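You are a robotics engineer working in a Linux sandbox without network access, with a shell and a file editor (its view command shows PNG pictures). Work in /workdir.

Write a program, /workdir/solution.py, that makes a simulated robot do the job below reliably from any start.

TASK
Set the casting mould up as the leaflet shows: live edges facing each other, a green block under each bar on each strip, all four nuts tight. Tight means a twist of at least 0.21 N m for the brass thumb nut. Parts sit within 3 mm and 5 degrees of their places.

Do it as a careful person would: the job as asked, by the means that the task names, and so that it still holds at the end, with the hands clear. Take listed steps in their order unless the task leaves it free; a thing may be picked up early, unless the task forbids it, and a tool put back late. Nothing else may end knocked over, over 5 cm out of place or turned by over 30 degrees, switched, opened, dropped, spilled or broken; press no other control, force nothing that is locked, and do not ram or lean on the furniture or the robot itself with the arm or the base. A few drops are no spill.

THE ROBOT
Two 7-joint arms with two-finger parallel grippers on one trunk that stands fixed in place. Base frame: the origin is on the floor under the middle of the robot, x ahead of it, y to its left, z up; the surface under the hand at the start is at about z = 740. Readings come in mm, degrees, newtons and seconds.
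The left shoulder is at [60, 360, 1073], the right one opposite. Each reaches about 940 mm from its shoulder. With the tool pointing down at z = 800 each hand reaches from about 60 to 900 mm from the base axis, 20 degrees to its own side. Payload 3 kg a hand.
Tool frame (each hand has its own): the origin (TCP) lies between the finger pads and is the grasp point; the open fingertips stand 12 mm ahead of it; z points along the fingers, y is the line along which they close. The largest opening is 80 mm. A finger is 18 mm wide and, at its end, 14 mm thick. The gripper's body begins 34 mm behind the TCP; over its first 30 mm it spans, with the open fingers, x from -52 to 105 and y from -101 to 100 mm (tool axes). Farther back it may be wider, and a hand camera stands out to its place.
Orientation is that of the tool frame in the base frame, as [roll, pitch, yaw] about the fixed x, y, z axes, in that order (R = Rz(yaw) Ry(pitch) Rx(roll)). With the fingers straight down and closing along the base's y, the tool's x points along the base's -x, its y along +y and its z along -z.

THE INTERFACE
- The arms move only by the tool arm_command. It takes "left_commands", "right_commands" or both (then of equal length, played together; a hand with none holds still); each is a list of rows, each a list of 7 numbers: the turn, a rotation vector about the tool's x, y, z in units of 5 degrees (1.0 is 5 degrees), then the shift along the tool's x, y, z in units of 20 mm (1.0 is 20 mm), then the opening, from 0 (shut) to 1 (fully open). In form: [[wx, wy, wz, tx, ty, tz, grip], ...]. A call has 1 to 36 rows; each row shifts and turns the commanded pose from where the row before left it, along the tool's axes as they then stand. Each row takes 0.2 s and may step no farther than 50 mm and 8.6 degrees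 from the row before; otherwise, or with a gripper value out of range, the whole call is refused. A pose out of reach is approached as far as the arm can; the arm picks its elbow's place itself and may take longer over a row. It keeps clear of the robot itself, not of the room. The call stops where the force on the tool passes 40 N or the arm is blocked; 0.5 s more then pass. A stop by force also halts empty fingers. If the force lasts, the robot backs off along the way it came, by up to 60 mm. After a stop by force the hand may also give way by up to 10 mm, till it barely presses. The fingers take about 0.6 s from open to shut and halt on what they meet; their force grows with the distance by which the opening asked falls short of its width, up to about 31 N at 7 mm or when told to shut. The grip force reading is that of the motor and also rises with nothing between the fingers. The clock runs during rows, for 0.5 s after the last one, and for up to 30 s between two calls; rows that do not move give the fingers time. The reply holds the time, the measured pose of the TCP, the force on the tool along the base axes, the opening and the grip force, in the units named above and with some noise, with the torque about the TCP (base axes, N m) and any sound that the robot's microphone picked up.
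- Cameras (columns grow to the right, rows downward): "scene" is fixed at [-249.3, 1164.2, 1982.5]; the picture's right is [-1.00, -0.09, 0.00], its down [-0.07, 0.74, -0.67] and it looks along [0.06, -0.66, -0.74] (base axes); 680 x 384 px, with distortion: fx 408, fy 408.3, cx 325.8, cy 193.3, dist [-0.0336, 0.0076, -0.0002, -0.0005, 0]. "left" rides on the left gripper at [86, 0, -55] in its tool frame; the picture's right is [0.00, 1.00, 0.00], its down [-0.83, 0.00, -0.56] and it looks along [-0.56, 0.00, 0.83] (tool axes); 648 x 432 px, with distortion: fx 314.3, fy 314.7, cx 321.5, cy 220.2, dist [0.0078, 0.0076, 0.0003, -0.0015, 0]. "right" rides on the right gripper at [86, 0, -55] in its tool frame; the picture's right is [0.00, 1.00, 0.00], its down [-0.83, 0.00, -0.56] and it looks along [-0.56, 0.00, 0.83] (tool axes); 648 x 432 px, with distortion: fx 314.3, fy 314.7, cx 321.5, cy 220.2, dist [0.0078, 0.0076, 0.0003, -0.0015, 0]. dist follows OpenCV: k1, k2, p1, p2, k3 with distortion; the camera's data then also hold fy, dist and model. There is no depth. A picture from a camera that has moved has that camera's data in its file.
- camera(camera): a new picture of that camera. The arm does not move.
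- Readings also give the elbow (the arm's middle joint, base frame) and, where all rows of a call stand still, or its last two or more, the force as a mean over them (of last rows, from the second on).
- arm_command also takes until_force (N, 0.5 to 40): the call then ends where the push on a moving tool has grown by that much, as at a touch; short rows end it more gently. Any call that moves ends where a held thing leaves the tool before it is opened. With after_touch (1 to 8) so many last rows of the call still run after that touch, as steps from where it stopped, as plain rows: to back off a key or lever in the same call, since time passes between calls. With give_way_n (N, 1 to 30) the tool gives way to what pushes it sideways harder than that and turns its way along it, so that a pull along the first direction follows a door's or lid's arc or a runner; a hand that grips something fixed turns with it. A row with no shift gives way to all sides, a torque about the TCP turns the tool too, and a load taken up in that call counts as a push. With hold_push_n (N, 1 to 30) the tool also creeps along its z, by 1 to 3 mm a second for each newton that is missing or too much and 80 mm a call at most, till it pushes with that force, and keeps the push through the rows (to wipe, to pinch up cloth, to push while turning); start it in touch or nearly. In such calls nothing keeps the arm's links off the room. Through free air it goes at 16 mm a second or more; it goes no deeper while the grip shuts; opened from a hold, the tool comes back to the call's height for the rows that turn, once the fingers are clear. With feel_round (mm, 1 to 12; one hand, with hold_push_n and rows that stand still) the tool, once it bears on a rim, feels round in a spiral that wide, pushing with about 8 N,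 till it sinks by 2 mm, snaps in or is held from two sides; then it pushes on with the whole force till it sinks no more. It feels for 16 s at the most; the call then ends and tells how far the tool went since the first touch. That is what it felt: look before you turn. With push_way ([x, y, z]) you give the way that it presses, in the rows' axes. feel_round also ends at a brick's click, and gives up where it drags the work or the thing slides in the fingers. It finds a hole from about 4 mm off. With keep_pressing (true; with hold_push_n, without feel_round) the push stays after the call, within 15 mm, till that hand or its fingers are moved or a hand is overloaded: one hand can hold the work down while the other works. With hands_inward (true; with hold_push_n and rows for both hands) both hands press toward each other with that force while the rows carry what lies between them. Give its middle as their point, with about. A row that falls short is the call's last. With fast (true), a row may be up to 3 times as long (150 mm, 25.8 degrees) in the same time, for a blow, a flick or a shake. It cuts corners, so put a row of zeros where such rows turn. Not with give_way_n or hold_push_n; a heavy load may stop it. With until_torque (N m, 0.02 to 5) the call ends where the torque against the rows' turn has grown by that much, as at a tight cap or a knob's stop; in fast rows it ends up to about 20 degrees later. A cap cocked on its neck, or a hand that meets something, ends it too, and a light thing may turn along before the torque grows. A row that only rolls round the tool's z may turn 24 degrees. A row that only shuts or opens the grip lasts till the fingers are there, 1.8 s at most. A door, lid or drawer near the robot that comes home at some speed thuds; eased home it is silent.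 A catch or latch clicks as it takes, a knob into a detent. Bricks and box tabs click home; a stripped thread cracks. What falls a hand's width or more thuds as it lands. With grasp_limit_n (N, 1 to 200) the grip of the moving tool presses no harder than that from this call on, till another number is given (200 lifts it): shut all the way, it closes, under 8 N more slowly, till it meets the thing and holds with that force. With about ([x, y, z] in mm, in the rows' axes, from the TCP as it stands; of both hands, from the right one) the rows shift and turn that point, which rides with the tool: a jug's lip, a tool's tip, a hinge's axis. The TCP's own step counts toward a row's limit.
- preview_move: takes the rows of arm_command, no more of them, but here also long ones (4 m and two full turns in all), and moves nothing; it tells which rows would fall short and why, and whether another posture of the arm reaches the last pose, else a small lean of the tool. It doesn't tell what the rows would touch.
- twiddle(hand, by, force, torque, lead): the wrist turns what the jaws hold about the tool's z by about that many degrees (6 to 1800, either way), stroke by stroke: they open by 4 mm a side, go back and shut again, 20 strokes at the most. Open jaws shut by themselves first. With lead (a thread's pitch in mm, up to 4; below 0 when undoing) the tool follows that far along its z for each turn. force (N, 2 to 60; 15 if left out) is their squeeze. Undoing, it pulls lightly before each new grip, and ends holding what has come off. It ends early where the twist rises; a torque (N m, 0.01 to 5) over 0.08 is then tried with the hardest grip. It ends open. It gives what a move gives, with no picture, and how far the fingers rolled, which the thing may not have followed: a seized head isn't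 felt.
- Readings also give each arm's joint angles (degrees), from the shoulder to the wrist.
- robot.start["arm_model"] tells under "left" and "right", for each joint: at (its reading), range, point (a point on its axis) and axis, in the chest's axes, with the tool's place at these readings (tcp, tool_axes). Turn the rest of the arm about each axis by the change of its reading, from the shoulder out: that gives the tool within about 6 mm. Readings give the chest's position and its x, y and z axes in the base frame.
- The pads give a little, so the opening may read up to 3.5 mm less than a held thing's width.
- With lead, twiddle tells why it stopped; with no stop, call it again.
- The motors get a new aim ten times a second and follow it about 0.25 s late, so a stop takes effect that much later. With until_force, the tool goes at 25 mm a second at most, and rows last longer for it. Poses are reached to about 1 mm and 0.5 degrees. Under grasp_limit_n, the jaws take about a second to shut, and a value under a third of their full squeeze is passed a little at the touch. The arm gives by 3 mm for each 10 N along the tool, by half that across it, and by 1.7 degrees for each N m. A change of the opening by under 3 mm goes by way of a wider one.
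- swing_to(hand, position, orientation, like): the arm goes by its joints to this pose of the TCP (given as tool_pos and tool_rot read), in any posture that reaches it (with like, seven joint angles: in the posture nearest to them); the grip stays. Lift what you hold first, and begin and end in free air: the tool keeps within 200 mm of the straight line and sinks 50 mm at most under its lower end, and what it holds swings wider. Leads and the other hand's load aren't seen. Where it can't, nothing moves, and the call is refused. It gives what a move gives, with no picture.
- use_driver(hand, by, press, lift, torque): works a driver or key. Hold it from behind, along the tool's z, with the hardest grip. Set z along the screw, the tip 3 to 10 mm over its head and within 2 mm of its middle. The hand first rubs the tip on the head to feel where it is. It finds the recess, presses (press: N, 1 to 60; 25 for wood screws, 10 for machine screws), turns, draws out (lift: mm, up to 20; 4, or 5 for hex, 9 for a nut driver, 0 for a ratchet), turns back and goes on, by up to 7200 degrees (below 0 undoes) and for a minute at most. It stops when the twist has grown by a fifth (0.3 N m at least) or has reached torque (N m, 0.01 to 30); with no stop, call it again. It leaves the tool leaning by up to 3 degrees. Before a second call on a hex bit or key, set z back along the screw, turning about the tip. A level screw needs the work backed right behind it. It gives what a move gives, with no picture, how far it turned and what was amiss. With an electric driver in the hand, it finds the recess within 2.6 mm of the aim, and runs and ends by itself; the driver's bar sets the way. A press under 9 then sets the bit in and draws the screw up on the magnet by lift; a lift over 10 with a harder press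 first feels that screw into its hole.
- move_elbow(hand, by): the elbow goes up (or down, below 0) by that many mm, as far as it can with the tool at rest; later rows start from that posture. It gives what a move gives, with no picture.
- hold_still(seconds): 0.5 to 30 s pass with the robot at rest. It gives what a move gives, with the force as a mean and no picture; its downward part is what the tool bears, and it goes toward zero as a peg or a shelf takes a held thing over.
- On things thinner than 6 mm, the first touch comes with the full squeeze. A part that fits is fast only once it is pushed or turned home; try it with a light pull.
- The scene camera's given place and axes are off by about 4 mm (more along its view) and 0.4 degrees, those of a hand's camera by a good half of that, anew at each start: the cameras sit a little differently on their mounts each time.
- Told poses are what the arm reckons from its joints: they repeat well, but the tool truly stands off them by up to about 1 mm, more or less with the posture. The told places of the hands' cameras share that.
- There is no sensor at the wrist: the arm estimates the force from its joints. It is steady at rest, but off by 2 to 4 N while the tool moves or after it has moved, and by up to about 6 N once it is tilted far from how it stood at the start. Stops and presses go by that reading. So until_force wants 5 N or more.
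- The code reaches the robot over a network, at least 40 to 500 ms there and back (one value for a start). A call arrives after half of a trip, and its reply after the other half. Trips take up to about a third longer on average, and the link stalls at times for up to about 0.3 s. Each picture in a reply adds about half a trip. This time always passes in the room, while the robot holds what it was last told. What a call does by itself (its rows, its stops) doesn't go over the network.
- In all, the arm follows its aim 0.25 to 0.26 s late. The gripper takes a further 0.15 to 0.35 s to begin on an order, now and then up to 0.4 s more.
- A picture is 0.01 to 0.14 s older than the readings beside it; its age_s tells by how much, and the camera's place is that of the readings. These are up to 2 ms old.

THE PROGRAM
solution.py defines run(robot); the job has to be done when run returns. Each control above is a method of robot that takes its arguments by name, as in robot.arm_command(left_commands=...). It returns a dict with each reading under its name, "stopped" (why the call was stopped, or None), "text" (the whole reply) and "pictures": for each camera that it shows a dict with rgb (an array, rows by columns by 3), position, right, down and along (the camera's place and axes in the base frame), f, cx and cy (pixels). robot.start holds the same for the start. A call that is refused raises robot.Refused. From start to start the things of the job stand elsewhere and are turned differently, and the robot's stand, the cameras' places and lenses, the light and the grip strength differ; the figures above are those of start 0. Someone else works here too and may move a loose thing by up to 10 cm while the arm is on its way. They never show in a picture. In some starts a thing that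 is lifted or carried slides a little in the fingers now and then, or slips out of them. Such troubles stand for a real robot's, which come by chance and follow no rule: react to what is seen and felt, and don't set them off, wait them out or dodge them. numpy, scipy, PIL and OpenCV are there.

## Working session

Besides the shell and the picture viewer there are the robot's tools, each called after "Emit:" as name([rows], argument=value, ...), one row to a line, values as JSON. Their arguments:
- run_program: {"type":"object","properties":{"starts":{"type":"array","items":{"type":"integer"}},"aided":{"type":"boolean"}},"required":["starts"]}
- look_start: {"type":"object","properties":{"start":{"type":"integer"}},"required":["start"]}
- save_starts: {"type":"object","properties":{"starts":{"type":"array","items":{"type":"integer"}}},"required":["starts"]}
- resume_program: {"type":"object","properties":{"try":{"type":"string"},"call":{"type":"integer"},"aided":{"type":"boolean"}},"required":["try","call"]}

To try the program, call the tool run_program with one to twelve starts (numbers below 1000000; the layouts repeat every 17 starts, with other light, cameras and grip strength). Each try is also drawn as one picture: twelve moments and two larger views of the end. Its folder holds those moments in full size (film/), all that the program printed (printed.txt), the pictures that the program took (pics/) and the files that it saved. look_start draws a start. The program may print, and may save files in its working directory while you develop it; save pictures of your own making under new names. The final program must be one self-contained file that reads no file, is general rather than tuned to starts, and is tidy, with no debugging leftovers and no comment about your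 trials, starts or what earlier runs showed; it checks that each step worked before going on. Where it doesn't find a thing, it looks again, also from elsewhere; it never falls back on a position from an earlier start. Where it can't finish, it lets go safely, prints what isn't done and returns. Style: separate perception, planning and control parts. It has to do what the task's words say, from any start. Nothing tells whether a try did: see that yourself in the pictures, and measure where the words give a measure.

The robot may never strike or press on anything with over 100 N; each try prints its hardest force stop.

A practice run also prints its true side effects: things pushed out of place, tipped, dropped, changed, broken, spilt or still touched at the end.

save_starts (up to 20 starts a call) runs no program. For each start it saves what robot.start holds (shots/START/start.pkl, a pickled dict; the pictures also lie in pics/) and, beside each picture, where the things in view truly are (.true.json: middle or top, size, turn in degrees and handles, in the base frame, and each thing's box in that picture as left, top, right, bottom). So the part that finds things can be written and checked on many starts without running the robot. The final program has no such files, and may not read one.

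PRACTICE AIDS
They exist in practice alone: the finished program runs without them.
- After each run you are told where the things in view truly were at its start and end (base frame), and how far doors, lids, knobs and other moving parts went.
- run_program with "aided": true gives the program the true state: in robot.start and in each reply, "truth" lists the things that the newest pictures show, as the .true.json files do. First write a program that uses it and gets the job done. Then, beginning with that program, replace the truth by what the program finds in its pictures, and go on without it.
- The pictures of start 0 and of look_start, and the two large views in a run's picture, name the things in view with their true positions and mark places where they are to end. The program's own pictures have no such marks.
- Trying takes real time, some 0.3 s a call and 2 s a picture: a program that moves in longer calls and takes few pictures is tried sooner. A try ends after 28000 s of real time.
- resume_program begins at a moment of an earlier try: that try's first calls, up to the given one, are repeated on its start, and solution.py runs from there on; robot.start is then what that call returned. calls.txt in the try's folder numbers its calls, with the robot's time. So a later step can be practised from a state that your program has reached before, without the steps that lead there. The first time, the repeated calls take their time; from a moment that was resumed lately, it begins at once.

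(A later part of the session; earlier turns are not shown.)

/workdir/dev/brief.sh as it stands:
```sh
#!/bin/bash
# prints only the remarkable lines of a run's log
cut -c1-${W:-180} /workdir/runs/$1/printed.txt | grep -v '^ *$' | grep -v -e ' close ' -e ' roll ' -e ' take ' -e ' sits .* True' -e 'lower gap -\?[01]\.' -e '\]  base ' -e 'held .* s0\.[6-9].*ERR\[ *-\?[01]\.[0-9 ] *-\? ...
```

Emit:
run_program(starts=[35,36,37,39,41,43,50,23,44,46,47,34], aided=true)

```text
start 35: the program ran to its end; ended at 1403 s after 757 calls; force stops 0; side effects: none; picture: runs/032_start35/film.png
truly, at the start (base frame, mm): mould base middle [532.0, -27.0, 787.0], turned -90.0 degrees; long mould wall middle [500.0, 195.0, 770.0], turned -180.0 degrees; short mould wall middle [425.0, 315.0, 770.0], turned -180.0 degrees; red live-edge strip middle [493.0, -248.0, 761.0], turned 174.0 degrees; hold-down bar middle [525.0, -354.0, 755.0], turned -13.0 degrees; long mould wall middle [519.0, 377.0, 770.0], turned 93.0 degrees; short mould wall middle [316.0, 358.0, 761.0], turned -77.0 degrees; yellow live-edge strip middle [329.0, -355.0, 752.0], turned -90.0 degrees; hold-down bar middle [540.0, -425.0, 755.0], turned -180.0 degrees; pressure block middle [393.0, -360.0, 760.0], turned 153.0 degrees; pressure block middle [340.0, -108.0, 751.0], turned 161.0 degrees; pressure block middle [393.0, -147.0, 751.0], turned -178.0 degrees; pressure block middle [358.0, 6.0, 751.0], turned 153.0 degrees; brass thumb nut middle [321.0, 227.0, 747.0], turned 146.0 degrees; brass thumb nut middle [632.0, 442.0, 747.0], turned -95.0 degrees; brass thumb nut middle [706.0, 277.0, 747.0], turned -45.0 degrees
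truly, at the end (base frame, mm): mould base middle [532.0, -26.0, 787.0], turned -91.0 degrees; long mould wall middle [588.0, -27.0, 773.0], turned -91.0 degrees; short mould wall middle [534.0, 80.0, 773.0], turned 179.0 degrees; red live-edge strip middle [502.0, -25.0, 770.0], turned 89.0 degrees; hold-down bar middle [530.0, -81.0, 810.0], turned -1.0 degrees; long mould wall middle [476.0, -25.0, 773.0], turned 89.0 degrees; short mould wall middle [531.0, -131.0, 773.0], turned 179.0 degrees; yellow live-edge strip middle [561.0, -27.0, 770.0], turned -91.0 degrees; hold-down bar middle [532.0, 29.0, 810.0], turned -1.0 degrees; pressure block middle [497.0, -80.0, 793.0], turned 108.0 degrees; pressure block middle [564.0, -81.0, 793.0], turned 71.0 degrees; pressure block middle [566.0, 29.0, 793.0], turned 136.0 degrees; pressure block middle [498.0, 28.0, 793.0], turned -96.0 degrees; brass thumb nut middle [608.0, -82.0, 823.0], turned 85.0 degrees; brass thumb nut middle [610.0, 28.0, 823.0], turned -16.0 degrees; brass thumb nut middle [456.0, 30.0, 823.0], turned -161.0 degrees
 -96/-55 z 831.5 w 27.8 F [-1.1 -2.2  0.7] Tz 0.30 
[743|1373]   roll 30 tw -126/-85 z 831.7 w 26.5 F [-1.1 -0.7  0.4] Tz -0.43 
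[744|1375]   roll 30 tw -156/-112 z 831.8 w 27.8 F [-2.  -0.1  1.3] Tz 0.48 
[748|1385] SWING left [1.5, -6.1, 37.5, 125.9, 4.1, 59.1, 36.8]
[754|1396]  confirm yellow strip NONE [561.8 -27.4 769.7] h-91.2 t1.9
[754|1396]  confirm block NONE [567.1  28.9 792. ] h-1.1 t0.7
[754|1396]  confirm block NONE [564.6 -81.6 791.8] h-1.1 t1.0
[754|1396]  confirm block NONE [499.   27.8 792.7] h-1.1 t1.6
The mould is set up and all four nuts are tight.
[756|1403] END 14:00:26

start 36: the program ran to its end; ended at 1957 s after 1166 calls; force stops 0; side effects: none; picture: runs/032_start36/film.png
truly, at the start (base frame, mm): mould base middle [635.0, -6.0, 787.0], turned -92.0 degrees; long mould wall middle [600.0, 195.0, 770.0], turned -180.0 degrees; short mould wall middle [481.0, 422.0, 768.0], turned 107.0 degrees; red live-edge strip middle [617.0, -221.0, 761.0], turned -3.0 degrees; hold-down bar middle [639.0, -351.0, 755.0], turned -180.0 degrees; long mould wall middle [600.0, 255.0, 770.0], turned 0.0 degrees; short mould wall middle [604.0, 360.0, 770.0], turned 126.0 degrees; yellow live-edge strip middle [638.0, -282.0, 761.0], turned -180.0 degrees; hold-down bar middle [639.0, -409.0, 755.0], turned -180.0 degrees; pressure block middle [415.0, 109.0, 751.0], turned 114.0 degrees; pressure block middle [458.0, 13.0, 751.0], turned -125.0 degrees; pressure block middle [412.0, -446.0, 751.0], turned 125.0 degrees; pressure block middle [468.0, -294.0, 760.0], turned 91.0 degrees; brass thumb nut middle [544.0, 500.0, 747.0], turned 175.0 degrees; brass thumb nut middle [426.0, 177.0, 747.0], turned -69.0 degrees; brass thumb nut middle [426.0, 302.0, 747.0], turned -93.0 degrees
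truly, at the end (base frame, mm): mould base middle [634.0, -7.0, 787.0], turned -93.0 degrees; long mould wall middle [578.0, -5.0, 773.0], turned 87.0 degrees; short mould wall middle [639.0, 99.0, 773.0], turned 178.0 degrees; red live-edge strip middle [604.0, -5.0, 770.0], turned 87.0 degrees; hold-down bar middle [638.0, 49.0, 810.0], turned 177.0 degrees; long mould wall middle [690.0, -10.0, 773.0], turned -93.0 degrees; short mould wall middle [630.0, -113.0, 773.0], turned 177.0 degrees; yellow live-edge strip middle [665.0, -7.0, 770.0], turned -93.0 degrees; hold-down bar middle [632.0, -62.0, 810.0], turned 177.0 degrees; pressure block middle [605.0, 49.0, 793.0], turned -156.0 degrees; pressure block middle [671.0, 47.0, 793.0], turned -12.0 degrees; pressure block middle [598.0, -61.0, 793.0], turned 79.0 degrees; pressure block middle [664.0, -64.0, 793.0], turned 45.0 degrees; brass thumb nut middle [714.0, 45.0, 823.0], turned -17.0 degrees; brass thumb nut middle [709.0, -65.0, 823.0], turned -157.0 degrees; brass thumb nut middle [555.0, -58.0, 823.0], turned 145.0 degrees
0 
[1153|1934]   roll 30 tw -12/-18 z 831.4 w 26.7 F [4.5 4.7 0. ] Tz 0.51 
[1154|1936]   roll 30 tw -42/-46 z 831.6 w 28.6 F [-0.2  1.1 -0.1] Tz 0.34 
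[1155|1937]   roll 30 tw -72/-72 z 831.2 w 26.7 F [-2.1  2.2  0. ] Tz 0.35 
[1156|1939]   roll 30 tw -102/-99 z 831.4 w 28.1 F [-1.4  3.6 -0.5] Tz 0.26 
[1164|1948]  base [634.4  -6.9 758.3] h-92.8 t0.1 d [-1.  -0.3  0.2  0. ]  ERR[0.4 0.1 0.3] t0
[1164|1948]  confirm block NONE [665.  -63.8 791.4] h-2.8 t2.7
[1164|1948]  confirm block NONE [598.4 -60.5 792.6] h0.9 t2.7
The mould is set up and all four nuts are tight.
[1166|1957] END 14:16:53

start 37: the program ran to its end; ended at 1204 s after 678 calls; force stops 0; side effects: none; picture: runs/032_start37/film.png
truly, at the start (base frame, mm): mould base middle [528.0, 27.0, 787.0], turned -89.0 degrees; long mould wall middle [500.0, 245.0, 770.0], turned -180.0 degrees; short mould wall middle [356.0, 106.0, 761.0], turned 165.0 degrees; red live-edge strip middle [540.0, -178.0, 761.0], turned -180.0 degrees; hold-down bar middle [540.0, -317.0, 755.0], turned -180.0 degrees; long mould wall middle [500.0, 305.0, 770.0], turned 0.0 degrees; yellow live-edge strip middle [532.0, -264.0, 761.0], turned -3.0 degrees; hold-down bar middle [540.0, -375.0, 755.0], turned -180.0 degrees; pressure block middle [341.0, 35.0, 751.0], turned -86.0 degrees; pressure block middle [396.0, -118.0, 751.0], turned -89.0 degrees; pressure block middle [355.0, -242.0, 760.0], turned -160.0 degrees; pressure block middle [334.0, -15.0, 751.0], turned -82.0 degrees; brass thumb nut middle [381.0, 463.0, 752.0], turned -119.0 degrees; brass thumb nut middle [710.0, 434.0, 747.0], turned -128.0 degrees; brass thumb nut middle [587.0, 411.0, 756.0], turned -143.0 degrees; brass thumb nut middle [501.0, 490.0, 747.0], turned -136.0 degrees
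truly, at the end (base frame, mm): mould base middle [525.0, 27.0, 787.0], turned -89.0 degrees; long mould wall middle [469.0, 25.0, 773.0], turned 91.0 degrees; short mould wall middle [528.0, -79.0, 773.0], turned -179.0 degrees; red live-edge strip middle [495.0, 26.0, 770.0], turned 91.0 degrees; hold-down bar middle [525.0, 82.0, 810.0], turned 1.0 degrees; long mould wall middle [582.0, 28.0, 773.0], turned -89.0 degrees; short mould wall middle [524.0, 132.0, 773.0], turned 1.0 degrees; yellow live-edge strip middle [556.0, 27.0, 770.0], turned -89.0 degrees; hold-down bar middle [526.0, -28.0, 810.0], turned -178.0 degrees; pressure block middle [558.0, 83.0, 793.0], turned -19.0 degrees; pressure block middle [492.0, -29.0, 793.0], turned 156.0 degrees; pressure block middle [492.0, 81.0, 793.0], turned 8.0 degrees; brass thumb nut middle [603.0, -27.0, 823.0], turned 127.0 degrees; brass thumb nut middle [449.0, -30.0, 823.0], turned 29.0 degrees; brass thumb nut middle [447.0, 80.0, 824.0], turned 27.0 degrees; brass thumb nut middle [601.0, 83.0, 823.0], turned -157.0 degrees
  roll 30 tw -54/-55 z 832.8 w 26.2 F [ 0.1 -1.4 -0.5] Tz 0.52 
[664|1180]   roll 30 tw -84/-83 z 832.6 w 27.2 F [-1.5  0.8  0.1] Tz 0.53 
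[665|1181]   roll 30 tw -114/-111 z 832.8 w 27.5 F [-1.1  1.4  0. ] Tz -0.05 
[667|1187]   close w 27.5 F [-0.5  0.6  0. ] Tz 0.01
[668|1188]   roll 30 tw 81/68 z 832.1 w 28.2 F [ 0.2  1.1 -0.2] Tz 0.26 
[676|1198]  confirm block NONE [560.4 -27.6 791.9] h1.3 t0.6
[676|1198]  confirm block NONE [491.6 -28.9 792.1] h1.2 t0.7
[676|1198]  confirm block NONE [557.4  82.6 792.1] h1.2 t1.9
The mould is set up and all four nuts are tight.
[678|1204] END 13:53:16

start 39: the program ran to its end; ended at 2013 s after 1041 calls; force stops 0; side effects: none; picture: runs/032_start39/film.png
truly, at the start (base frame, mm): mould base middle [573.0, 130.0, 787.0], turned 107.0 degrees; long mould wall middle [550.0, 345.0, 770.0], turned -180.0 degrees; short mould wall middle [736.0, 502.0, 766.0], turned 10.0 degrees; red live-edge strip middle [590.0, -78.0, 761.0], turned -180.0 degrees; hold-down bar middle [590.0, -217.0, 755.0], turned -180.0 degrees; long mould wall middle [550.0, 405.0, 770.0], turned 0.0 degrees; short mould wall middle [611.0, 624.0, 761.0], turned -162.0 degrees; yellow live-edge strip middle [590.0, -148.0, 761.0], turned -180.0 degrees; hold-down bar middle [590.0, -275.0, 755.0], turned -180.0 degrees; pressure block middle [346.0, -251.0, 751.0], turned -55.0 degrees; pressure block middle [432.0, -108.0, 760.0], turned -99.0 degrees; pressure block middle [433.0, -186.0, 760.0], turned -142.0 degrees; pressure block middle [362.0, -154.0, 751.0], turned -169.0 degrees; brass thumb nut middle [480.0, 590.0, 747.0], turned -72.0 degrees; brass thumb nut middle [389.0, 471.0, 749.0], turned 135.0 degrees; brass thumb nut middle [564.0, 471.0, 756.0], turned 135.0 degrees
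truly, at the end (base frame, mm): mould base middle [573.0, 130.0, 787.0], turned 107.0 degrees; long mould wall middle [520.0, 114.0, 773.0], turned 107.0 degrees; short mould wall middle [736.0, 502.0, 766.0], turned 10.0 degrees; red live-edge strip middle [546.0, 120.0, 770.0], turned 107.0 degrees; hold-down bar middle [590.0, -217.0, 755.0], turned -180.0 degrees; long mould wall middle [550.0, 405.0, 770.0], turned 0.0 degrees; short mould wall middle [611.0, 624.0, 761.0], turned -162.0 degrees; yellow live-edge strip middle [602.0, 139.0, 770.0], turned -73.0 degrees; hold-down bar middle [590.0, -275.0, 755.0], turned -180.0 degrees; pressure block middle [346.0, -251.0, 751.0], turned -55.0 degrees; pressure block middle [432.0, -108.0, 760.0], turned -99.0 degrees; pressure block middle [433.0, -186.0, 760.0], turned -142.0 degrees; pressure block middle [362.0, -154.0, 751.0], turned -169.0 degrees; brass thumb nut middle [480.0, 590.0, 747.0], turned -72.0 degrees; brass thumb nut middle [389.0, 471.0, 749.0], turned 135.0 degrees; brass thumb nut middle [564.0, 471.0, 756.0], turned 135.0 degrees
rch long wall ['[551.5 404.  770.9] h-0.7 t0.9 r0 s0.36 ERR[ 1.5 -1.   0.9] t0']
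[955|1820] missing {'long wall': 1}
[983|1870]  search long wall []
[983|1870] missing {'long wall': 1}
no long wall is in sight
[1011|1928]  search long wall ['[551.6 404.1 771.1] h-0.7 t0.9 r0 s0.33 ERR[ 1.6 -0.9  1.1] t0']
[1011|1928] missing {'long wall': 1}
[1039|1979]  search long wall []
[1039|1979] missing {'long wall': 1}
no long wall is in sight
Not done, still to be placed or tightened: long wall, short wall, short wall, block, block, block, block, bar, bar, nut, nut, nut, nut
[1041|2013] END 14:11:19

start 41: the program ran to its end; ended at 1057 s after 588 calls; force stops 0; side effects: none; picture: runs/032_start41/film.png
truly, at the start (base frame, mm): mould base middle [530.0, 80.0, 787.0], turned 167.0 degrees; long mould wall middle [550.0, 295.0, 770.0], turned -180.0 degrees; short mould wall middle [526.0, 424.0, 770.0], turned -52.0 degrees; red live-edge strip middle [478.0, -108.0, 761.0], turned 10.0 degrees; hold-down bar middle [590.0, -267.0, 755.0], turned -180.0 degrees; long mould wall middle [550.0, 355.0, 770.0], turned 0.0 degrees; short mould wall middle [775.0, 469.0, 761.0], turned -29.0 degrees; yellow live-edge strip middle [590.0, -198.0, 761.0], turned -180.0 degrees; hold-down bar middle [590.0, -325.0, 755.0], turned -180.0 degrees; pressure block middle [621.0, -76.0, 751.0], turned 115.0 degrees; pressure block middle [447.0, -244.0, 760.0], turned 102.0 degrees; pressure block middle [365.0, -197.0, 751.0], turned 0.0 degrees; pressure block middle [635.0, -126.0, 760.0], turned 126.0 degrees; brass thumb nut middle [587.0, 529.0, 747.0], turned 47.0 degrees; brass thumb nut middle [620.0, 238.0, 747.0], turned 25.0 degrees; wall parts board middle [550.0, 385.0, 748.0], turned -90.0 degrees
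truly, at the end (base frame, mm): mould base middle [529.0, 80.0, 787.0], turned 167.0 degrees; long mould wall middle [517.0, 25.0, 773.0], turned 167.0 degrees; short mould wall middle [426.0, 104.0, 773.0], turned -103.0 degrees; red live-edge strip middle [522.0, 51.0, 770.0], turned 167.0 degrees; hold-down bar middle [583.0, 68.0, 810.0], turned -103.0 degrees; long mould wall middle [543.0, 140.0, 774.0], turned -13.0 degrees; short mould wall middle [633.0, 56.0, 773.0], turned -103.0 degrees; yellow live-edge strip middle [536.0, 110.0, 770.0], turned -13.0 degrees; hold-down bar middle [477.0, 93.0, 810.0], turned -103.0 degrees; pressure block middle [590.0, 98.0, 793.0], turned 123.0 degrees; pressure block middle [483.0, 124.0, 793.0], turned 45.0 degrees; pressure block middle [468.0, 60.0, 793.0], turned 171.0 degrees; brass thumb nut middle [493.0, 168.0, 823.0], turned -102.0 degrees; brass thumb nut middle [458.0, 18.0, 823.0], turned -111.0 degrees; brass thumb nut middle [565.0, -7.0, 823.0], turned 86.0 degrees; brass thumb nut middle [600.0, 143.0, 823.0], turned -15.0 degrees

[574|1031]   roll 30 tw -104/-83 z 831.7 w 28.3 F [0.9 2.1 0.4] Tz 0.50 
[575|1032]   roll 30 tw -134/-110 z 831.8 w 26.6 F [-2.6  3.8  0.6] Tz 0.58 
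[577|1039]   close w 26.6 F [ 0.3  2.3 -0.5] Tz 0.35
[578|1040]   roll 30 tw 61/64 z 830.9 w 28.2 F [ 0.   2.6 -0.9] Tz 0.42 
[586|1050]  confirm block NONE [591.   98.2 792.1] h-90.4 t2.9
[586|1050]  confirm block NONE [577.   34.7 792.2] h76.8 t3.0
[586|1050]  confirm block NONE [483.7 123.8 792.3] h76.8 t3.1
[586|1050]  confirm block NONE [468.2  59.8 791.9] h76.8 t2.5
The mould is set up and all four nuts are tight.
[588|1057] END 13:50:04

start 43: the program ran to its end; ended at 1040 s after 612 calls; force stops 0; side effects: none; picture: runs/032_start43/film.png
truly, at the start (base frame, mm): mould base middle [553.0, 175.0, 787.0], turned -92.0 degrees; long mould wall middle [550.0, 395.0, 770.0], turned 180.0 degrees; short mould wall middle [619.0, 663.0, 761.0], turned -107.0 degrees; red live-edge strip middle [590.0, -28.0, 761.0], turned -180.0 degrees; hold-down bar middle [590.0, -167.0, 755.0], turned -180.0 degrees; long mould wall middle [550.0, 455.0, 770.0], turned 0.0 degrees; short mould wall middle [692.0, 495.0, 770.0], turned 4.0 degrees; yellow live-edge strip middle [590.0, -98.0, 761.0], turned -180.0 degrees; hold-down bar middle [590.0, -225.0, 755.0], turned -180.0 degrees; pressure block middle [410.0, -120.0, 760.0], turned 129.0 degrees; pressure block middle [405.0, 76.0, 751.0], turned -103.0 degrees; pressure block middle [381.0, -184.0, 751.0], turned 140.0 degrees; pressure block middle [355.0, 52.0, 751.0], turned 94.0 degrees; brass thumb nut middle [519.0, 677.0, 747.0], turned -141.0 degrees; brass thumb nut middle [394.0, 357.0, 749.0], turned 0.0 degrees; brass thumb nut middle [652.0, 554.0, 756.0], turned 158.0 degrees
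truly, at the end (base frame, mm): mould base middle [552.0, 176.0, 787.0], turned -92.0 degrees; long mould wall middle [496.0, 177.0, 773.0], turned 88.0 degrees; short mould wall middle [549.0, 70.0, 773.0], turned 178.0 degrees; red live-edge strip middle [522.0, 176.0, 770.0], turned 88.0 degrees; hold-down bar middle [553.0, 230.0, 810.0], turned 179.0 degrees; long mould wall middle [608.0, 173.0, 773.0], turned -92.0 degrees; short mould wall middle [555.0, 281.0, 773.0], turned -2.0 degrees; yellow live-edge strip middle [582.0, 175.0, 770.0], turned -92.0 degrees; hold-down bar middle [551.0, 121.0, 810.0], turned -2.0 degrees; pressure block middle [516.0, 122.0, 793.0], turned -141.0 degrees; pressure block middle [588.0, 229.0, 793.0], turned -13.0 degrees; pressure block middle [583.0, 119.0, 793.0], turned 140.0 degrees; brass thumb nut middle [477.0, 233.0, 823.0], turned 95.0 degrees; brass thumb nut middle [627.0, 118.0, 823.0], turned 47.0 degrees; brass thumb nut middle [631.0, 228.0, 823.0], turned 136.0 degrees; brass thumb nut middle [473.0, 123.0, 823.0], turned 85.0 degrees
0 tw -54/-56 z 831.8 w 28.2 F [ 1.5  0.1 -0.1] Tz 0.30 
[601|1026]   roll 30 tw -84/-84 z 831.8 w 26.4 F [-2.3 -1.4  0.6] Tz 0.42 
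[602|1027]   roll 30 tw -114/-112 z 831.9 w 28.2 F [-0.1  0.4 -0.3] Tz 0.37 
[610|1036]  confirm yellow strip NONE [581.6 174.9 769.1] h-92.0 t1.1
[610|1036]  confirm block NONE [581.9 118.9 792.1] h-1.9 t0.7
[610|1036]  confirm block NONE [517.8 230.7 792.6] h-1.9 t2.0
[610|1036]  confirm block NONE [586.2 228.4 792.7] h-0.0 t3.8
[610|1036]  confirm block NONE [514.9 121.3 792.4] h-1.9 t0.9
The mould is set up and all four nuts are tight.
[612|1040] END 13:48:18

start 50: the program ran to its end; ended at 1105 s after 577 calls; force stops 0; side effects: none; picture: runs/032_start50/film.png
truly, at the start (base frame, mm): mould base middle [594.0, 81.0, 787.0], turned -93.0 degrees; long mould wall middle [550.0, 295.0, 770.0], turned -180.0 degrees; short mould wall middle [510.0, 460.0, 770.0], turned -159.0 degrees; red live-edge strip middle [590.0, -128.0, 761.0], turned -180.0 degrees; hold-down bar middle [590.0, -267.0, 755.0], turned -180.0 degrees; long mould wall middle [550.0, 355.0, 770.0], turned 0.0 degrees; short mould wall middle [625.0, 415.0, 770.0], turned -180.0 degrees; yellow live-edge strip middle [590.0, -198.0, 761.0], turned -180.0 degrees; hold-down bar middle [590.0, -325.0, 755.0], turned -180.0 degrees; pressure block middle [372.0, 168.0, 751.0], turned 106.0 degrees; pressure block middle [382.0, -325.0, 751.0], turned -59.0 degrees; pressure block middle [408.0, -20.0, 751.0], turned -173.0 degrees; pressure block middle [381.0, -157.0, 751.0], turned 145.0 degrees; brass thumb nut middle [364.0, 373.0, 747.0], turned -92.0 degrees; brass thumb nut middle [365.0, 440.0, 747.0], turned 89.0 degrees; brass thumb nut middle [681.0, 462.0, 756.0], turned 17.0 degrees
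truly, at the end (base frame, mm): mould base middle [593.0, 81.0, 787.0], turned -93.0 degrees; long mould wall middle [537.0, 84.0, 773.0], turned 87.0 degrees; red live-edge strip middle [563.0, 82.0, 770.0], turned 87.0 degrees; hold-down bar middle [597.0, 136.0, 810.0], turned -3.0 degrees; long mould wall middle [650.0, 79.0, 773.0], turned -93.0 degrees; short mould wall middle [587.0, -25.0, 773.0], turned 178.0 degrees; yellow live-edge strip middle [624.0, 79.0, 770.0], turned -93.0 degrees; hold-down bar middle [591.0, 26.0, 810.0], turned 177.0 degrees; pressure block middle [626.0, 25.0, 793.0], turned -59.0 degrees; pressure block middle [558.0, 27.0, 793.0], turned -83.0 degrees; pressure block middle [563.0, 138.0, 793.0], turned -34.0 degrees; brass thumb nut middle [668.0, 23.0, 823.0], turned -101.0 degrees; brass thumb nut middle [519.0, 140.0, 823.0], turned -38.0 degrees; brass thumb nut middle [514.0, 30.0, 823.0], turned -65.0 degrees; wall parts board middle [550.0, 385.0, 748.0], turned -90.0 degrees
Tz -0.15 
[562|1073]   close w 28.0 F [1.7 2.2 0.5] Tz -0.04
[563|1075]   roll 30 tw 137/95 z 832.7 w 27.5 F [1.3 2.2 4.1] Tz 0.10 
[564|1076]   roll 30 tw 107/65 z 832.5 w 27.2 F [1.6 0.1 2.5] Tz -0.15 
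[565|1078]   roll 30 tw 77/36 z 832.3 w 28.5 F [3.  1.2 1.8] Tz 0.13 
[569|1088] SWING right [5.3, 11.4, 37.7, 108.3, -7.9, 63.1, 46.0]
[575|1098]  confirm block NONE [557.6  25.9 792.7] h-2.6 t2.3
[575|1098]  confirm block NONE [625.9  24.9 793.6] h0.3 t2.3
[575|1098]  confirm block NONE [563.  137.8 792.8] h177.5 t2.1
The mould is set up and all four nuts are tight.
[577|1105] END 13:52:11

start 23: the program ran to its end; ended at 1461 s after 707 calls; force stops 0; side effects: none; picture: runs/032_start23/film.png
truly, at the start (base frame, mm): mould base middle [436.0, 73.0, 787.0], turned 158.0 degrees; long mould wall middle [450.0, 295.0, 770.0], turned -180.0 degrees; short mould wall middle [536.0, 532.0, 767.0], turned -86.0 degrees; red live-edge strip middle [477.0, -137.0, 761.0], turned -5.0 degrees; hold-down bar middle [490.0, -267.0, 755.0], turned -180.0 degrees; long mould wall middle [450.0, 355.0, 770.0], turned 0.0 degrees; short mould wall middle [331.0, 582.0, 761.0], turned 122.0 degrees; yellow live-edge strip middle [514.0, -219.0, 761.0], turned -2.0 degrees; hold-down bar middle [506.0, -312.0, 755.0], turned -5.0 degrees; pressure block middle [315.0, -206.0, 760.0], turned -37.0 degrees; pressure block middle [281.0, -265.0, 751.0], turned 94.0 degrees; pressure block middle [369.0, -264.0, 760.0], turned 142.0 degrees; pressure block middle [335.0, -160.0, 760.0], turned -72.0 degrees; brass thumb nut middle [624.0, 459.0, 747.0], turned 124.0 degrees; brass thumb nut middle [406.0, 256.0, 751.0], turned -85.0 degrees; wall parts board middle [450.0, 385.0, 748.0], turned -90.0 degrees
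truly, at the end (base frame, mm): mould base middle [436.0, 74.0, 787.0], turned 159.0 degrees; long mould wall middle [415.0, 22.0, 773.0], turned 159.0 degrees; short mould wall middle [534.0, 36.0, 773.0], turned -111.0 degrees; red live-edge strip middle [426.0, 45.0, 770.0], turned 159.0 degrees; hold-down bar middle [384.0, 93.0, 810.0], turned -111.0 degrees; long mould wall middle [456.0, 127.0, 773.0], turned -21.0 degrees; short mould wall middle [338.0, 113.0, 773.0], turned 69.0 degrees; yellow live-edge strip middle [446.0, 102.0, 770.0], turned -22.0 degrees; hold-down bar middle [488.0, 54.0, 810.0], turned 69.0 degrees; pressure block middle [397.0, 125.0, 793.0], turned -36.0 degrees; pressure block middle [500.0, 85.0, 793.0], turned 163.0 degrees; pressure block middle [374.0, 64.0, 793.0], turned -94.0 degrees; brass thumb nut middle [459.0, -18.0, 823.0], turned 64.0 degrees; brass thumb nut middle [515.0, 126.0, 823.0], turned 111.0 degrees; brass thumb nut middle [357.0, 22.0, 823.0], turned 35.0 degrees; brass thumb nut middle [412.0, 166.0, 823.0], turned 75.0 degrees
z 0.29 
[695|1437]   close w 27.3 F [-0.3 -0.8  1.4] Tz -0.18
[696|1439]   roll 30 tw 81/78 z 831.6 w 27.7 F [-1.5 -2.6 -0.2] Tz -0.31 
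[697|1440]   roll 30 tw 51/51 z 831.5 w 28.5 F [-1.4 -2.4 -0.1] Tz 0.09 
[705|1452]  confirm yellow strip NONE [445.4 102.  769.9] h-21.2 t0.1
[705|1452]  confirm block NONE [474.3  23.3 792.8] h0.6 t3.9
[705|1452]  confirm block NONE [396.3 125.2 792.6] h0.5 t0.4
[705|1452]  confirm block NONE [373.9  63.5 793.1] h0.6 t2.5
[705|1452]  confirm block NONE [499.3  85.2 792.9] h-111.1 t3.0
The mould is set up and all four nuts are tight.
[707|1460] END 13:58:11

start 44: the program ran to its end; ended at 1445 s after 763 calls; force stops 0; side effects: none; picture: runs/032_start44/film.png
truly, at the start (base frame, mm): mould base middle [484.0, 195.0, 787.0], turned -92.0 degrees; long mould wall middle [273.0, 428.0, 761.0], turned -89.0 degrees; short mould wall middle [572.0, 567.0, 770.0], turned 120.0 degrees; red live-edge strip middle [490.0, -28.0, 761.0], turned -180.0 degrees; hold-down bar middle [490.0, -167.0, 755.0], turned -180.0 degrees; long mould wall middle [450.0, 455.0, 770.0], turned 0.0 degrees; short mould wall middle [390.0, 661.0, 761.0], turned -97.0 degrees; yellow live-edge strip middle [490.0, -98.0, 761.0], turned -180.0 degrees; hold-down bar middle [490.0, -225.0, 755.0], turned -180.0 degrees; pressure block middle [352.0, 76.0, 751.0], turned -179.0 degrees; pressure block middle [260.0, 113.0, 751.0], turned -114.0 degrees; pressure block middle [343.0, -37.0, 760.0], turned 28.0 degrees; pressure block middle [276.0, -268.0, 751.0], turned 113.0 degrees; brass thumb nut middle [452.0, 573.0, 756.0], turned 146.0 degrees; brass thumb nut middle [302.0, 229.0, 747.0], turned -108.0 degrees; brass thumb nut middle [668.0, 541.0, 747.0], turned -74.0 degrees
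truly, at the end (base frame, mm): mould base middle [483.0, 194.0, 787.0], turned -93.0 degrees; long mould wall middle [427.0, 197.0, 773.0], turned 87.0 degrees; short mould wall middle [488.0, 301.0, 773.0], turned 177.0 degrees; red live-edge strip middle [453.0, 196.0, 770.0], turned 87.0 degrees; hold-down bar middle [486.0, 250.0, 810.0], turned -2.0 degrees; long mould wall middle [540.0, 192.0, 773.0], turned -93.0 degrees; short mould wall middle [478.0, 89.0, 773.0], turned 178.0 degrees; yellow live-edge strip middle [515.0, 193.0, 770.0], turned -93.0 degrees; hold-down bar middle [480.0, 140.0, 810.0], turned -3.0 degrees; pressure block middle [448.0, 141.0, 793.0], turned -23.0 degrees; pressure block middle [515.0, 138.0, 793.0], turned 117.0 degrees; brass thumb nut middle [563.0, 246.0, 823.0], turned 145.0 degrees; brass thumb nut middle [558.0, 136.0, 823.0], turned -169.0 degrees; brass thumb nut middle [404.0, 143.0, 823.0], turned -165.0 degrees; brass thumb nut middle [409.0, 253.0, 823.0], turned -42.0 degrees; wall parts board middle [450.0, 485.0, 748.0], turned -90.0 degrees
w 26.6 F [-1.2 -1.   1.1] Tz 0.36 
[751|1424]   roll 30 tw -143/-118 z 832.2 w 27.7 F [-0.6 -4.9  2.1] Tz -0.22 
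[759|1436]  base [483.5 195.6 757.1] h-92.5 t0.0 d [-0.6 -0.1 -0.5  0.1]  ERR[ 0.5  1.6 -0.9] t0
[759|1436]  confirm block NONE [453.3 252.2 791.6] h-134.2 t3.3
[759|1436]  confirm block NONE [518.9 249.4 791.5] h-89.8 t2.9
[759|1436]  confirm block NONE [448.3 141.2 791.3] h-0.9 t2.3
[759|1436]  confirm block NONE [515.4 138.6 791. ] h-2.5 t1.3
[761|1442] SWING left [7.0, -21.6, 12.9, 142.4, 5.6, 58.7, 16.1]
The mould is set up and all four nuts are tight.
[763|1445] END 14:00:26

start 46: the program ran to its end; ended at 2023 s after 982 calls; force stops 0; side effects: none; picture: runs/032_start46/film.png
truly, at the start (base frame, mm): mould base middle [472.0, 28.0, 787.0], turned -90.0 degrees; long mould wall middle [450.0, 245.0, 770.0], turned -180.0 degrees; short mould wall middle [274.0, 206.0, 761.0], turned -105.0 degrees; red live-edge strip middle [490.0, -178.0, 761.0], turned -180.0 degrees; hold-down bar middle [490.0, -317.0, 755.0], turned -180.0 degrees; long mould wall middle [434.0, 414.0, 770.0], turned 90.0 degrees; short mould wall middle [637.0, 428.0, 766.0], turned 6.0 degrees; yellow live-edge strip middle [467.0, -257.0, 761.0], turned -173.0 degrees; hold-down bar middle [490.0, -375.0, 755.0], turned -180.0 degrees; pressure block middle [334.0, -154.0, 760.0], turned 44.0 degrees; pressure block middle [281.0, -302.0, 751.0], turned 163.0 degrees; pressure block middle [359.0, -388.0, 760.0], turned -175.0 degrees; brass thumb nut middle [589.0, 493.0, 747.0], turned -66.0 degrees; wall parts board middle [450.0, 335.0, 748.0], turned -90.0 degrees; timber parts board middle [450.0, -275.0, 744.0], turned -90.0 degrees; pink polishing cloth middle [697.0, -302.0, 765.0], its own corners [[726.0, -401.0, 747.0], [639.0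, -360.0, 747.0], [641.0, -209.0, 751.0], [721.0, -242.0, 745.0]], 30% lying open
truly, at the end (base frame, mm): mould base middle [472.0, 28.0, 787.0], turned -90.0 degrees; long mould wall middle [450.0, 245.0, 770.0], turned -180.0 degrees; short mould wall middle [274.0, 206.0, 761.0], turned -105.0 degrees; red live-edge strip middle [442.0, 28.0, 770.0], turned 90.0 degrees; hold-down bar middle [490.0, -317.0, 755.0], turned -180.0 degrees; long mould wall middle [416.0, 29.0, 773.0], turned 90.0 degrees; short mould wall middle [637.0, 428.0, 766.0], turned 6.0 degrees; yellow live-edge strip middle [502.0, 28.0, 770.0], turned -90.0 degrees; hold-down bar middle [490.0, -375.0, 755.0], turned -180.0 degrees; pressure block middle [334.0, -154.0, 760.0], turned 44.0 degrees; pressure block middle [303.0, -28.0, 751.0], turned 52.0 degrees; pressure block middle [281.0, -302.0, 751.0], turned 163.0 degrees; pressure block middle [359.0, -388.0, 760.0], turned -175.0 degrees; brass thumb nut middle [345.0, 363.0, 757.0], turned -39.0 degrees; brass thumb nut middle [297.0, 54.0, 747.0], turned 29.0 degrees; brass thumb nut middle [589.0, 493.0, 747.0], turned -66.0 degrees
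 0.6 -0.3 -1.2] t0']
[922|1866] missing {'long wall': 1}
no long wall is in sight
[950|1928]  search long wall ['[450.6 244.9 769. ] h180.0 t0.8 r0 s0.38 ERR[ 0.6 -0.1 -1. ] t0']
[950|1928] missing {'long wall': 1}
[960|1967] SWING left [-40.1, 3.3, 12.9, 116.2, -0.8, 60.4, -26.7]
[980|1989]  search long wall ['[450.5 244.8 769. ] h180.0 t0.7 r0 s0.38 ERR[ 0.5 -0.2 -1. ] t0']
[980|1989] missing {'long wall': 1}
no long wall is in sight
Not done, still to be placed or tightened: long wall, short wall, short wall, block, block, block, block, bar, bar, nut, nut, nut, nut
[982|2023] END 14:11:14

start 47: the program ran to its end; ended at 1192 s after 620 calls; force stops 0; side effects: none; picture: runs/032_start47/film.png
truly, at the start (base frame, mm): mould base middle [494.0, 39.0, 787.0], turned -83.0 degrees; long mould wall middle [500.0, 245.0, 770.0], turned -180.0 degrees; short mould wall middle [536.0, 487.0, 766.0], turned -128.0 degrees; red live-edge strip middle [542.0, -181.0, 761.0], turned 180.0 degrees; hold-down bar middle [542.0, -320.0, 755.0], turned 180.0 degrees; long mould wall middle [367.0, 448.0, 770.0], turned 103.0 degrees; short mould wall middle [788.0, 418.0, 761.0], turned -116.0 degrees; yellow live-edge strip middle [542.0, -251.0, 761.0], turned 180.0 degrees; hold-down bar middle [542.0, -378.0, 755.0], turned 180.0 degrees; pressure block middle [325.0, -290.0, 751.0], turned -105.0 degrees; pressure block middle [327.0, -167.0, 752.0], turned 94.0 degrees; pressure block middle [332.0, -30.0, 751.0], turned -147.0 degrees; pressure block middle [327.0, -211.0, 751.0], turned 98.0 degrees; brass thumb nut middle [448.0, 542.0, 747.0], turned -83.0 degrees; brass thumb nut middle [454.0, 317.0, 757.0], turned -35.0 degrees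; brass thumb nut middle [661.0, 221.0, 750.0], turned 90.0 degrees
truly, at the end (base frame, mm): mould base middle [493.0, 39.0, 787.0], turned -83.0 degrees; long mould wall middle [549.0, 45.0, 773.0], turned -83.0 degrees; short mould wall middle [504.0, -67.0, 773.0], turned 7.0 degrees; hold-down bar middle [487.0, 95.0, 810.0], turned -173.0 degrees; long mould wall middle [437.0, 32.0, 773.0], turned 97.0 degrees; yellow live-edge strip middle [524.0, 43.0, 770.0], turned -83.0 degrees; hold-down bar middle [500.0, -15.0, 810.0], turned -173.0 degrees; pressure block middle [532.0, -11.0, 793.0], turned -36.0 degrees; pressure block middle [467.0, -18.0, 793.0], turned 77.0 degrees; pressure block middle [520.0, 98.0, 793.0], turned -150.0 degrees; brass thumb nut middle [410.0, 85.0, 823.0], turned 166.0 degrees; brass thumb nut middle [563.0, 103.0, 823.0], turned -47.0 degrees; brass thumb nut middle [576.0, -6.0, 823.0], turned 70.0 degrees; brass thumb nut middle [423.0, -24.0, 823.0], turned -124.0 degrees; wall parts board middle [500.0, 335.0, 748.0], turned -90.0 degrees; timber parts board middle [502.0, -278.0, 744.0], turned -90.0 degrees
 832.7 w 27.2 F [ 1.6  2.6 -0.1] Tz 0.37 
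[608|1172]   close w 27.0 F [ 0.5 -1.  -0.5] Tz 0.15
[609|1173]   roll 30 tw 91/80 z 831.9 w 27.7 F [0.6 0.7 0.3] Tz -0.01 
[610|1175]   roll 30 tw 61/53 z 831.9 w 28.4 F [ 2.  -2.1  2.3] Tz 0.17 
[618|1185]  base [493.2  39.1 758.2] h-83.5 t0.0 d [-0.3 -0.7 -0.2  0. ]  ERR[0.2 0.1 0.2] t0
[618|1185]  confirm yellow strip NONE [524.   42.4 770.2] h-83.4 t0.9
[618|1185]  confirm block NONE [531.8 -11.3 793.4] h-0.6 t2.4
[618|1185]  confirm block NONE [467.1 -18.1 793.1] h6.5 t0.9
The mould is set up and all four nuts are tight.
[620|1192] END 13:53:14

start 34: the program ran to its end; ended at 1039 s after 582 calls; force stops 0; side effects: none; picture: runs/032_start34/film.png
truly, at the start (base frame, mm): mould base middle [631.0, 51.0, 787.0], turned -89.0 degrees; long mould wall middle [428.0, 251.0, 761.0], turned 101.0 degrees; short mould wall middle [571.0, 342.0, 770.0], turned -5.0 degrees; red live-edge strip middle [639.0, -169.0, 761.0], turned 180.0 degrees; hold-down bar middle [639.0, -307.0, 755.0], turned 180.0 degrees; long mould wall middle [600.0, 305.0, 770.0], turned 0.0 degrees; short mould wall middle [695.0, 464.0, 761.0], turned 3.0 degrees; yellow live-edge strip middle [639.0, -238.0, 761.0], turned 180.0 degrees; hold-down bar middle [639.0, -365.0, 755.0], turned 180.0 degrees; pressure block middle [487.0, -106.0, 751.0], turned 8.0 degrees; pressure block middle [485.0, -64.0, 751.0], turned 29.0 degrees; pressure block middle [500.0, -257.0, 760.0], turned 48.0 degrees; brass thumb nut middle [542.0, 524.0, 747.0], turned -42.0 degrees; brass thumb nut middle [522.0, 448.0, 756.0], turned -133.0 degrees; brass thumb nut middle [421.0, 510.0, 747.0], turned 124.0 degrees; brass thumb nut middle [690.0, 390.0, 756.0],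 turned 68.0 degrees
truly, at the end (base frame, mm): mould base middle [629.0, 51.0, 787.0], turned -89.0 degrees; long mould wall middle [573.0, 51.0, 773.0], turned 91.0 degrees; short mould wall middle [628.0, 158.0, 773.0], turned 1.0 degrees; red live-edge strip middle [600.0, 51.0, 770.0], turned 90.0 degrees; hold-down bar middle [631.0, -4.0, 810.0], turned -179.0 degrees; long mould wall middle [685.0, 52.0, 773.0], turned -89.0 degrees; short mould wall middle [630.0, -54.0, 773.0], turned 1.0 degrees; yellow live-edge strip middle [659.0, 51.0, 770.0], turned -89.0 degrees; hold-down bar middle [629.0, 107.0, 810.0], turned 1.0 degrees; pressure block middle [665.0, -2.0, 793.0], turned 3.0 degrees; pressure block middle [598.0, -3.0, 793.0], turned 51.0 degrees; brass thumb nut middle [706.0, 107.0, 823.0], turned -44.0 degrees; brass thumb nut middle [553.0, -5.0, 823.0], turned 106.0 degrees; brass thumb nut middle [552.0, 105.0, 823.0], turned 38.0 degrees; brass thumb nut middle [707.0, -3.0, 823.0], turned 89.0 degrees; wall parts board middle [600.0, 335.0, 748.0], turned -90.0 degrees
 30 tw -68/-55 z 833.0 w 27.6 F [ 1.8 -3.5  0.4] Tz 0.22 
[571|1020]   roll 30 tw -98/-82 z 833.7 w 27.3 F [ 0.1 -2.5  1.6] Tz -0.15 
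[572|1022]   roll 30 tw -128/-109 z 834.0 w 28.3 F [ 0.  -4.6  0.2] Tz 0.19 
[580|1032]  confirm yellow strip NONE [659.8  53.1 770.3] h-89.7 t2.0
[580|1032]  confirm block NONE [665.2  -0.7 792.4] h0.5 t1.5
[580|1032]  confirm block NONE [597.6  -1.8 792.9] h0.6 t2.1
[580|1032]  confirm block NONE [595.9 107.  794.1] h-0.3 t1.5
[580|1032]  confirm block NONE [663.9 108.6 793. ] h0.5 t4.2
The mould is set up and all four nuts are tight.
[582|1039] END 13:47:51
```

```bash
cd /workdir; for s in 39 46; do echo "== $s"; W=170 dev/brief.sh 032_start$s | head -22; done; for s in 35 36 37 41 43 50 23 44 47 34; do echo "== $s swings $(grep -ac SWING runs/032_start$s/printed.txt) presses $(grep -ac ' press ' runs/032_start$s/printed.txt)"; grep -a -e '^[a-z]' -e LOGERR -e SHORT runs/032_start$s/printed.txt | cut -c1-100 | sed 's/stopped in row/row/'; done
```

```text
== 39
[0|0] WALL 13:09:10
[48|56] missing {'long wall': 2, 'block': 2, 'bar': 2, 'nut': 2}
[74|111] missing {'long wall': 2, 'block': 1, 'bar': 1}
[109|188] HEARD ['heard: thud']
[109|188] STOP stopped in row 11 (left hand): the held thing left the tool; the commanded pose is now the measured one
the left arm was stopped: stopped in row 11 (left hand): the held thing left the tool; the commanded pose is now the measured one
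[121|200]  search long wall ['[453.9 223.3 835.8] h-0.9 t174.3 r-180 s0.56 ERR[ -96.1 -121.7   65.8] t0', '[467.3 266.6 813.2] h176.0 t147.7 r180 s0.35 ERR[-82.7 -78.4  4
[121|200]  search yellow strip ['[588.1 -78.8 761.4] h-158.7 t1.0 r0 s0.97 ERR[-1.9  1.2  0.4] t0']
[121|200]  search bar ['[ 586.4 -214.7  754.6] h-0.7 t0.4 r0 s0.94 ERR[-3.6  2.3 -0.4] t0']
[121|200]  search block ['[ 362.6 -222.4  771.8] h-0.3 t7.6 r0 s0.94 ERR[16.6 28.6 20.8] t0']
[121|200] missing {'long wall': 1}
[121|200] plan long wall [453.9 223.3 835.8] h179.1 t5.7 left c8 hold[24.  0. 23.] p0 tw[64.  -5.4 -2. ] -> STAGE [424.  88. 761.]
[127|236]  confirm long wall NONE [453.9 223.3 835.8] h179.1 t5.7
a long wall is not where it was
[136|245]  search long wall ['[550.8 344.8 769.3] h179.2 t0.6 r0 s0.63 ERR[ 0.8 -0.2 -0.7] t0']
[136|245] missing {'long wall': 1}
[162|286]  search long wall ['[551.2 404.1 771.2] h-0.7 t0.9 r0 s0.36 ERR[ 1.2 -0.9  1.2] t0']
[162|286] missing {'long wall': 1}
[190|337]  search long wall []
[190|337] missing {'long wall': 1}
[244|443]   lower gap 2.5 xy [ 0.2 -0.6] F [1.3 1.3 2.8] T [-4.9 -0.1  1.6] 
   (1 presses)
== 46
[0|0] WALL 13:09:59
[48|64] missing {'long wall': 2, 'bar': 2}
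[74|119] missing {'long wall': 1, 'bar': 2}
[170|272]  search long wall ['[450.6 245.  768.8] h179.9 t1.3 r0 s0.41 ERR[ 0.6  0.  -1.2] t0']
[170|272]  search bar ['[833.3 816.8 793.9] h44.2 t90.0 r-90 s0.72 ERR[ 343.3 1133.8   38.9] t0', '[601.7 825.1 764. ] h177.4 t91.3 r-90 s0.61 ERR[ 111.7 1142.1    9. ] t
[170|272] missing {'long wall': 1}
[198|334]  search long wall ['[450.7 244.8 768.9] h180.0 t0.8 r0 s0.39 ERR[ 0.7 -0.2 -1.1] t0']
[198|334] missing {'long wall': 1}
no long wall is in sight
[226|396]  search long wall ['[450.7 245.1 768.8] h180.0 t0.9 r0 s0.40 ERR[ 0.7  0.1 -1.2] t0']
[226|396] missing {'long wall': 1}
[254|448]  search long wall ['[450.4 244.9 768.8] h180.0 t0.6 r0 s0.39 ERR[ 0.4 -0.1 -1.2] t0']
[254|448] missing {'long wall': 1}
no long wall is in sight
[282|510]  search long wall ['[450.5 245.1 768.6] h180.0 t1.1 r0 s0.37 ERR[ 0.5  0.1 -1.4] t0']
[282|510] missing {'long wall': 1}
[292|555] SWING left [-35.8, 3.3, 8.5, 116.0, -0.5, 60.9, -27.1]
[312|578]  search long wall ['[450.4 244.8 768.8] h180.0 t0.4 r0 s0.37 ERR[ 0.4 -0.2 -1.2] t0']
[312|578] missing {'long wall': 1}
no long wall is in sight
[340|641]  search long wall ['[450.4 244.7 769. ] h180.0 t0.5 r0 s0.42 ERR[ 0.4 -0.3 -1. ] t0']
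[340|641] missing {}
== 35 swings 5 presses 40
a red strip is not where it was
a long wall doesn't sit right
a long wall doesn't sit right
it found no way there; nothing moved
the fingers have lost a nut on its stud
== 36 swings 5 presses 2
a red strip doesn't sit right
no short wall is in sight
a short wall is not where it was
a short wall is not where it was
no short wall is in sight
no short wall is in sight
no short wall is in sight
a block doesn't sit right
a block doesn't sit right
== 37 swings 2 presses 2
the left arm was stopped: row 2 (left hand): the held thing left the tool; the commanded 
a long wall doesn't sit right
the right arm was stopped: row 11 (right hand): the held thing left the tool; the command
== 41 swings 0 presses 20
a red strip is not where it was
== 43 swings 1 presses 22
a long wall doesn't sit right
the right arm fell short
== 50 swings 1 presses 5
a bar is not where it was
== 23 swings 4 presses 2
a block doesn't sit right
a block doesn't sit right
there is no way to take a block
== 44 swings 4 presses 19
the right arm was stopped: row 1 (right hand): the held thing left the tool; the commande
lifting a yellow strip failed: row 3 (left hand): the held thing left the tool; the comma
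a long wall doesn't sit right
a long wall doesn't sit right
the left arm was stopped: row 7 (left hand): the held thing left the tool; the commanded 
a bar is not where it was
== 47 swings 0 presses 3
a red strip is not where it was
== 34 swings 1 presses 2
a long wall is not in the fingers as it should be
```

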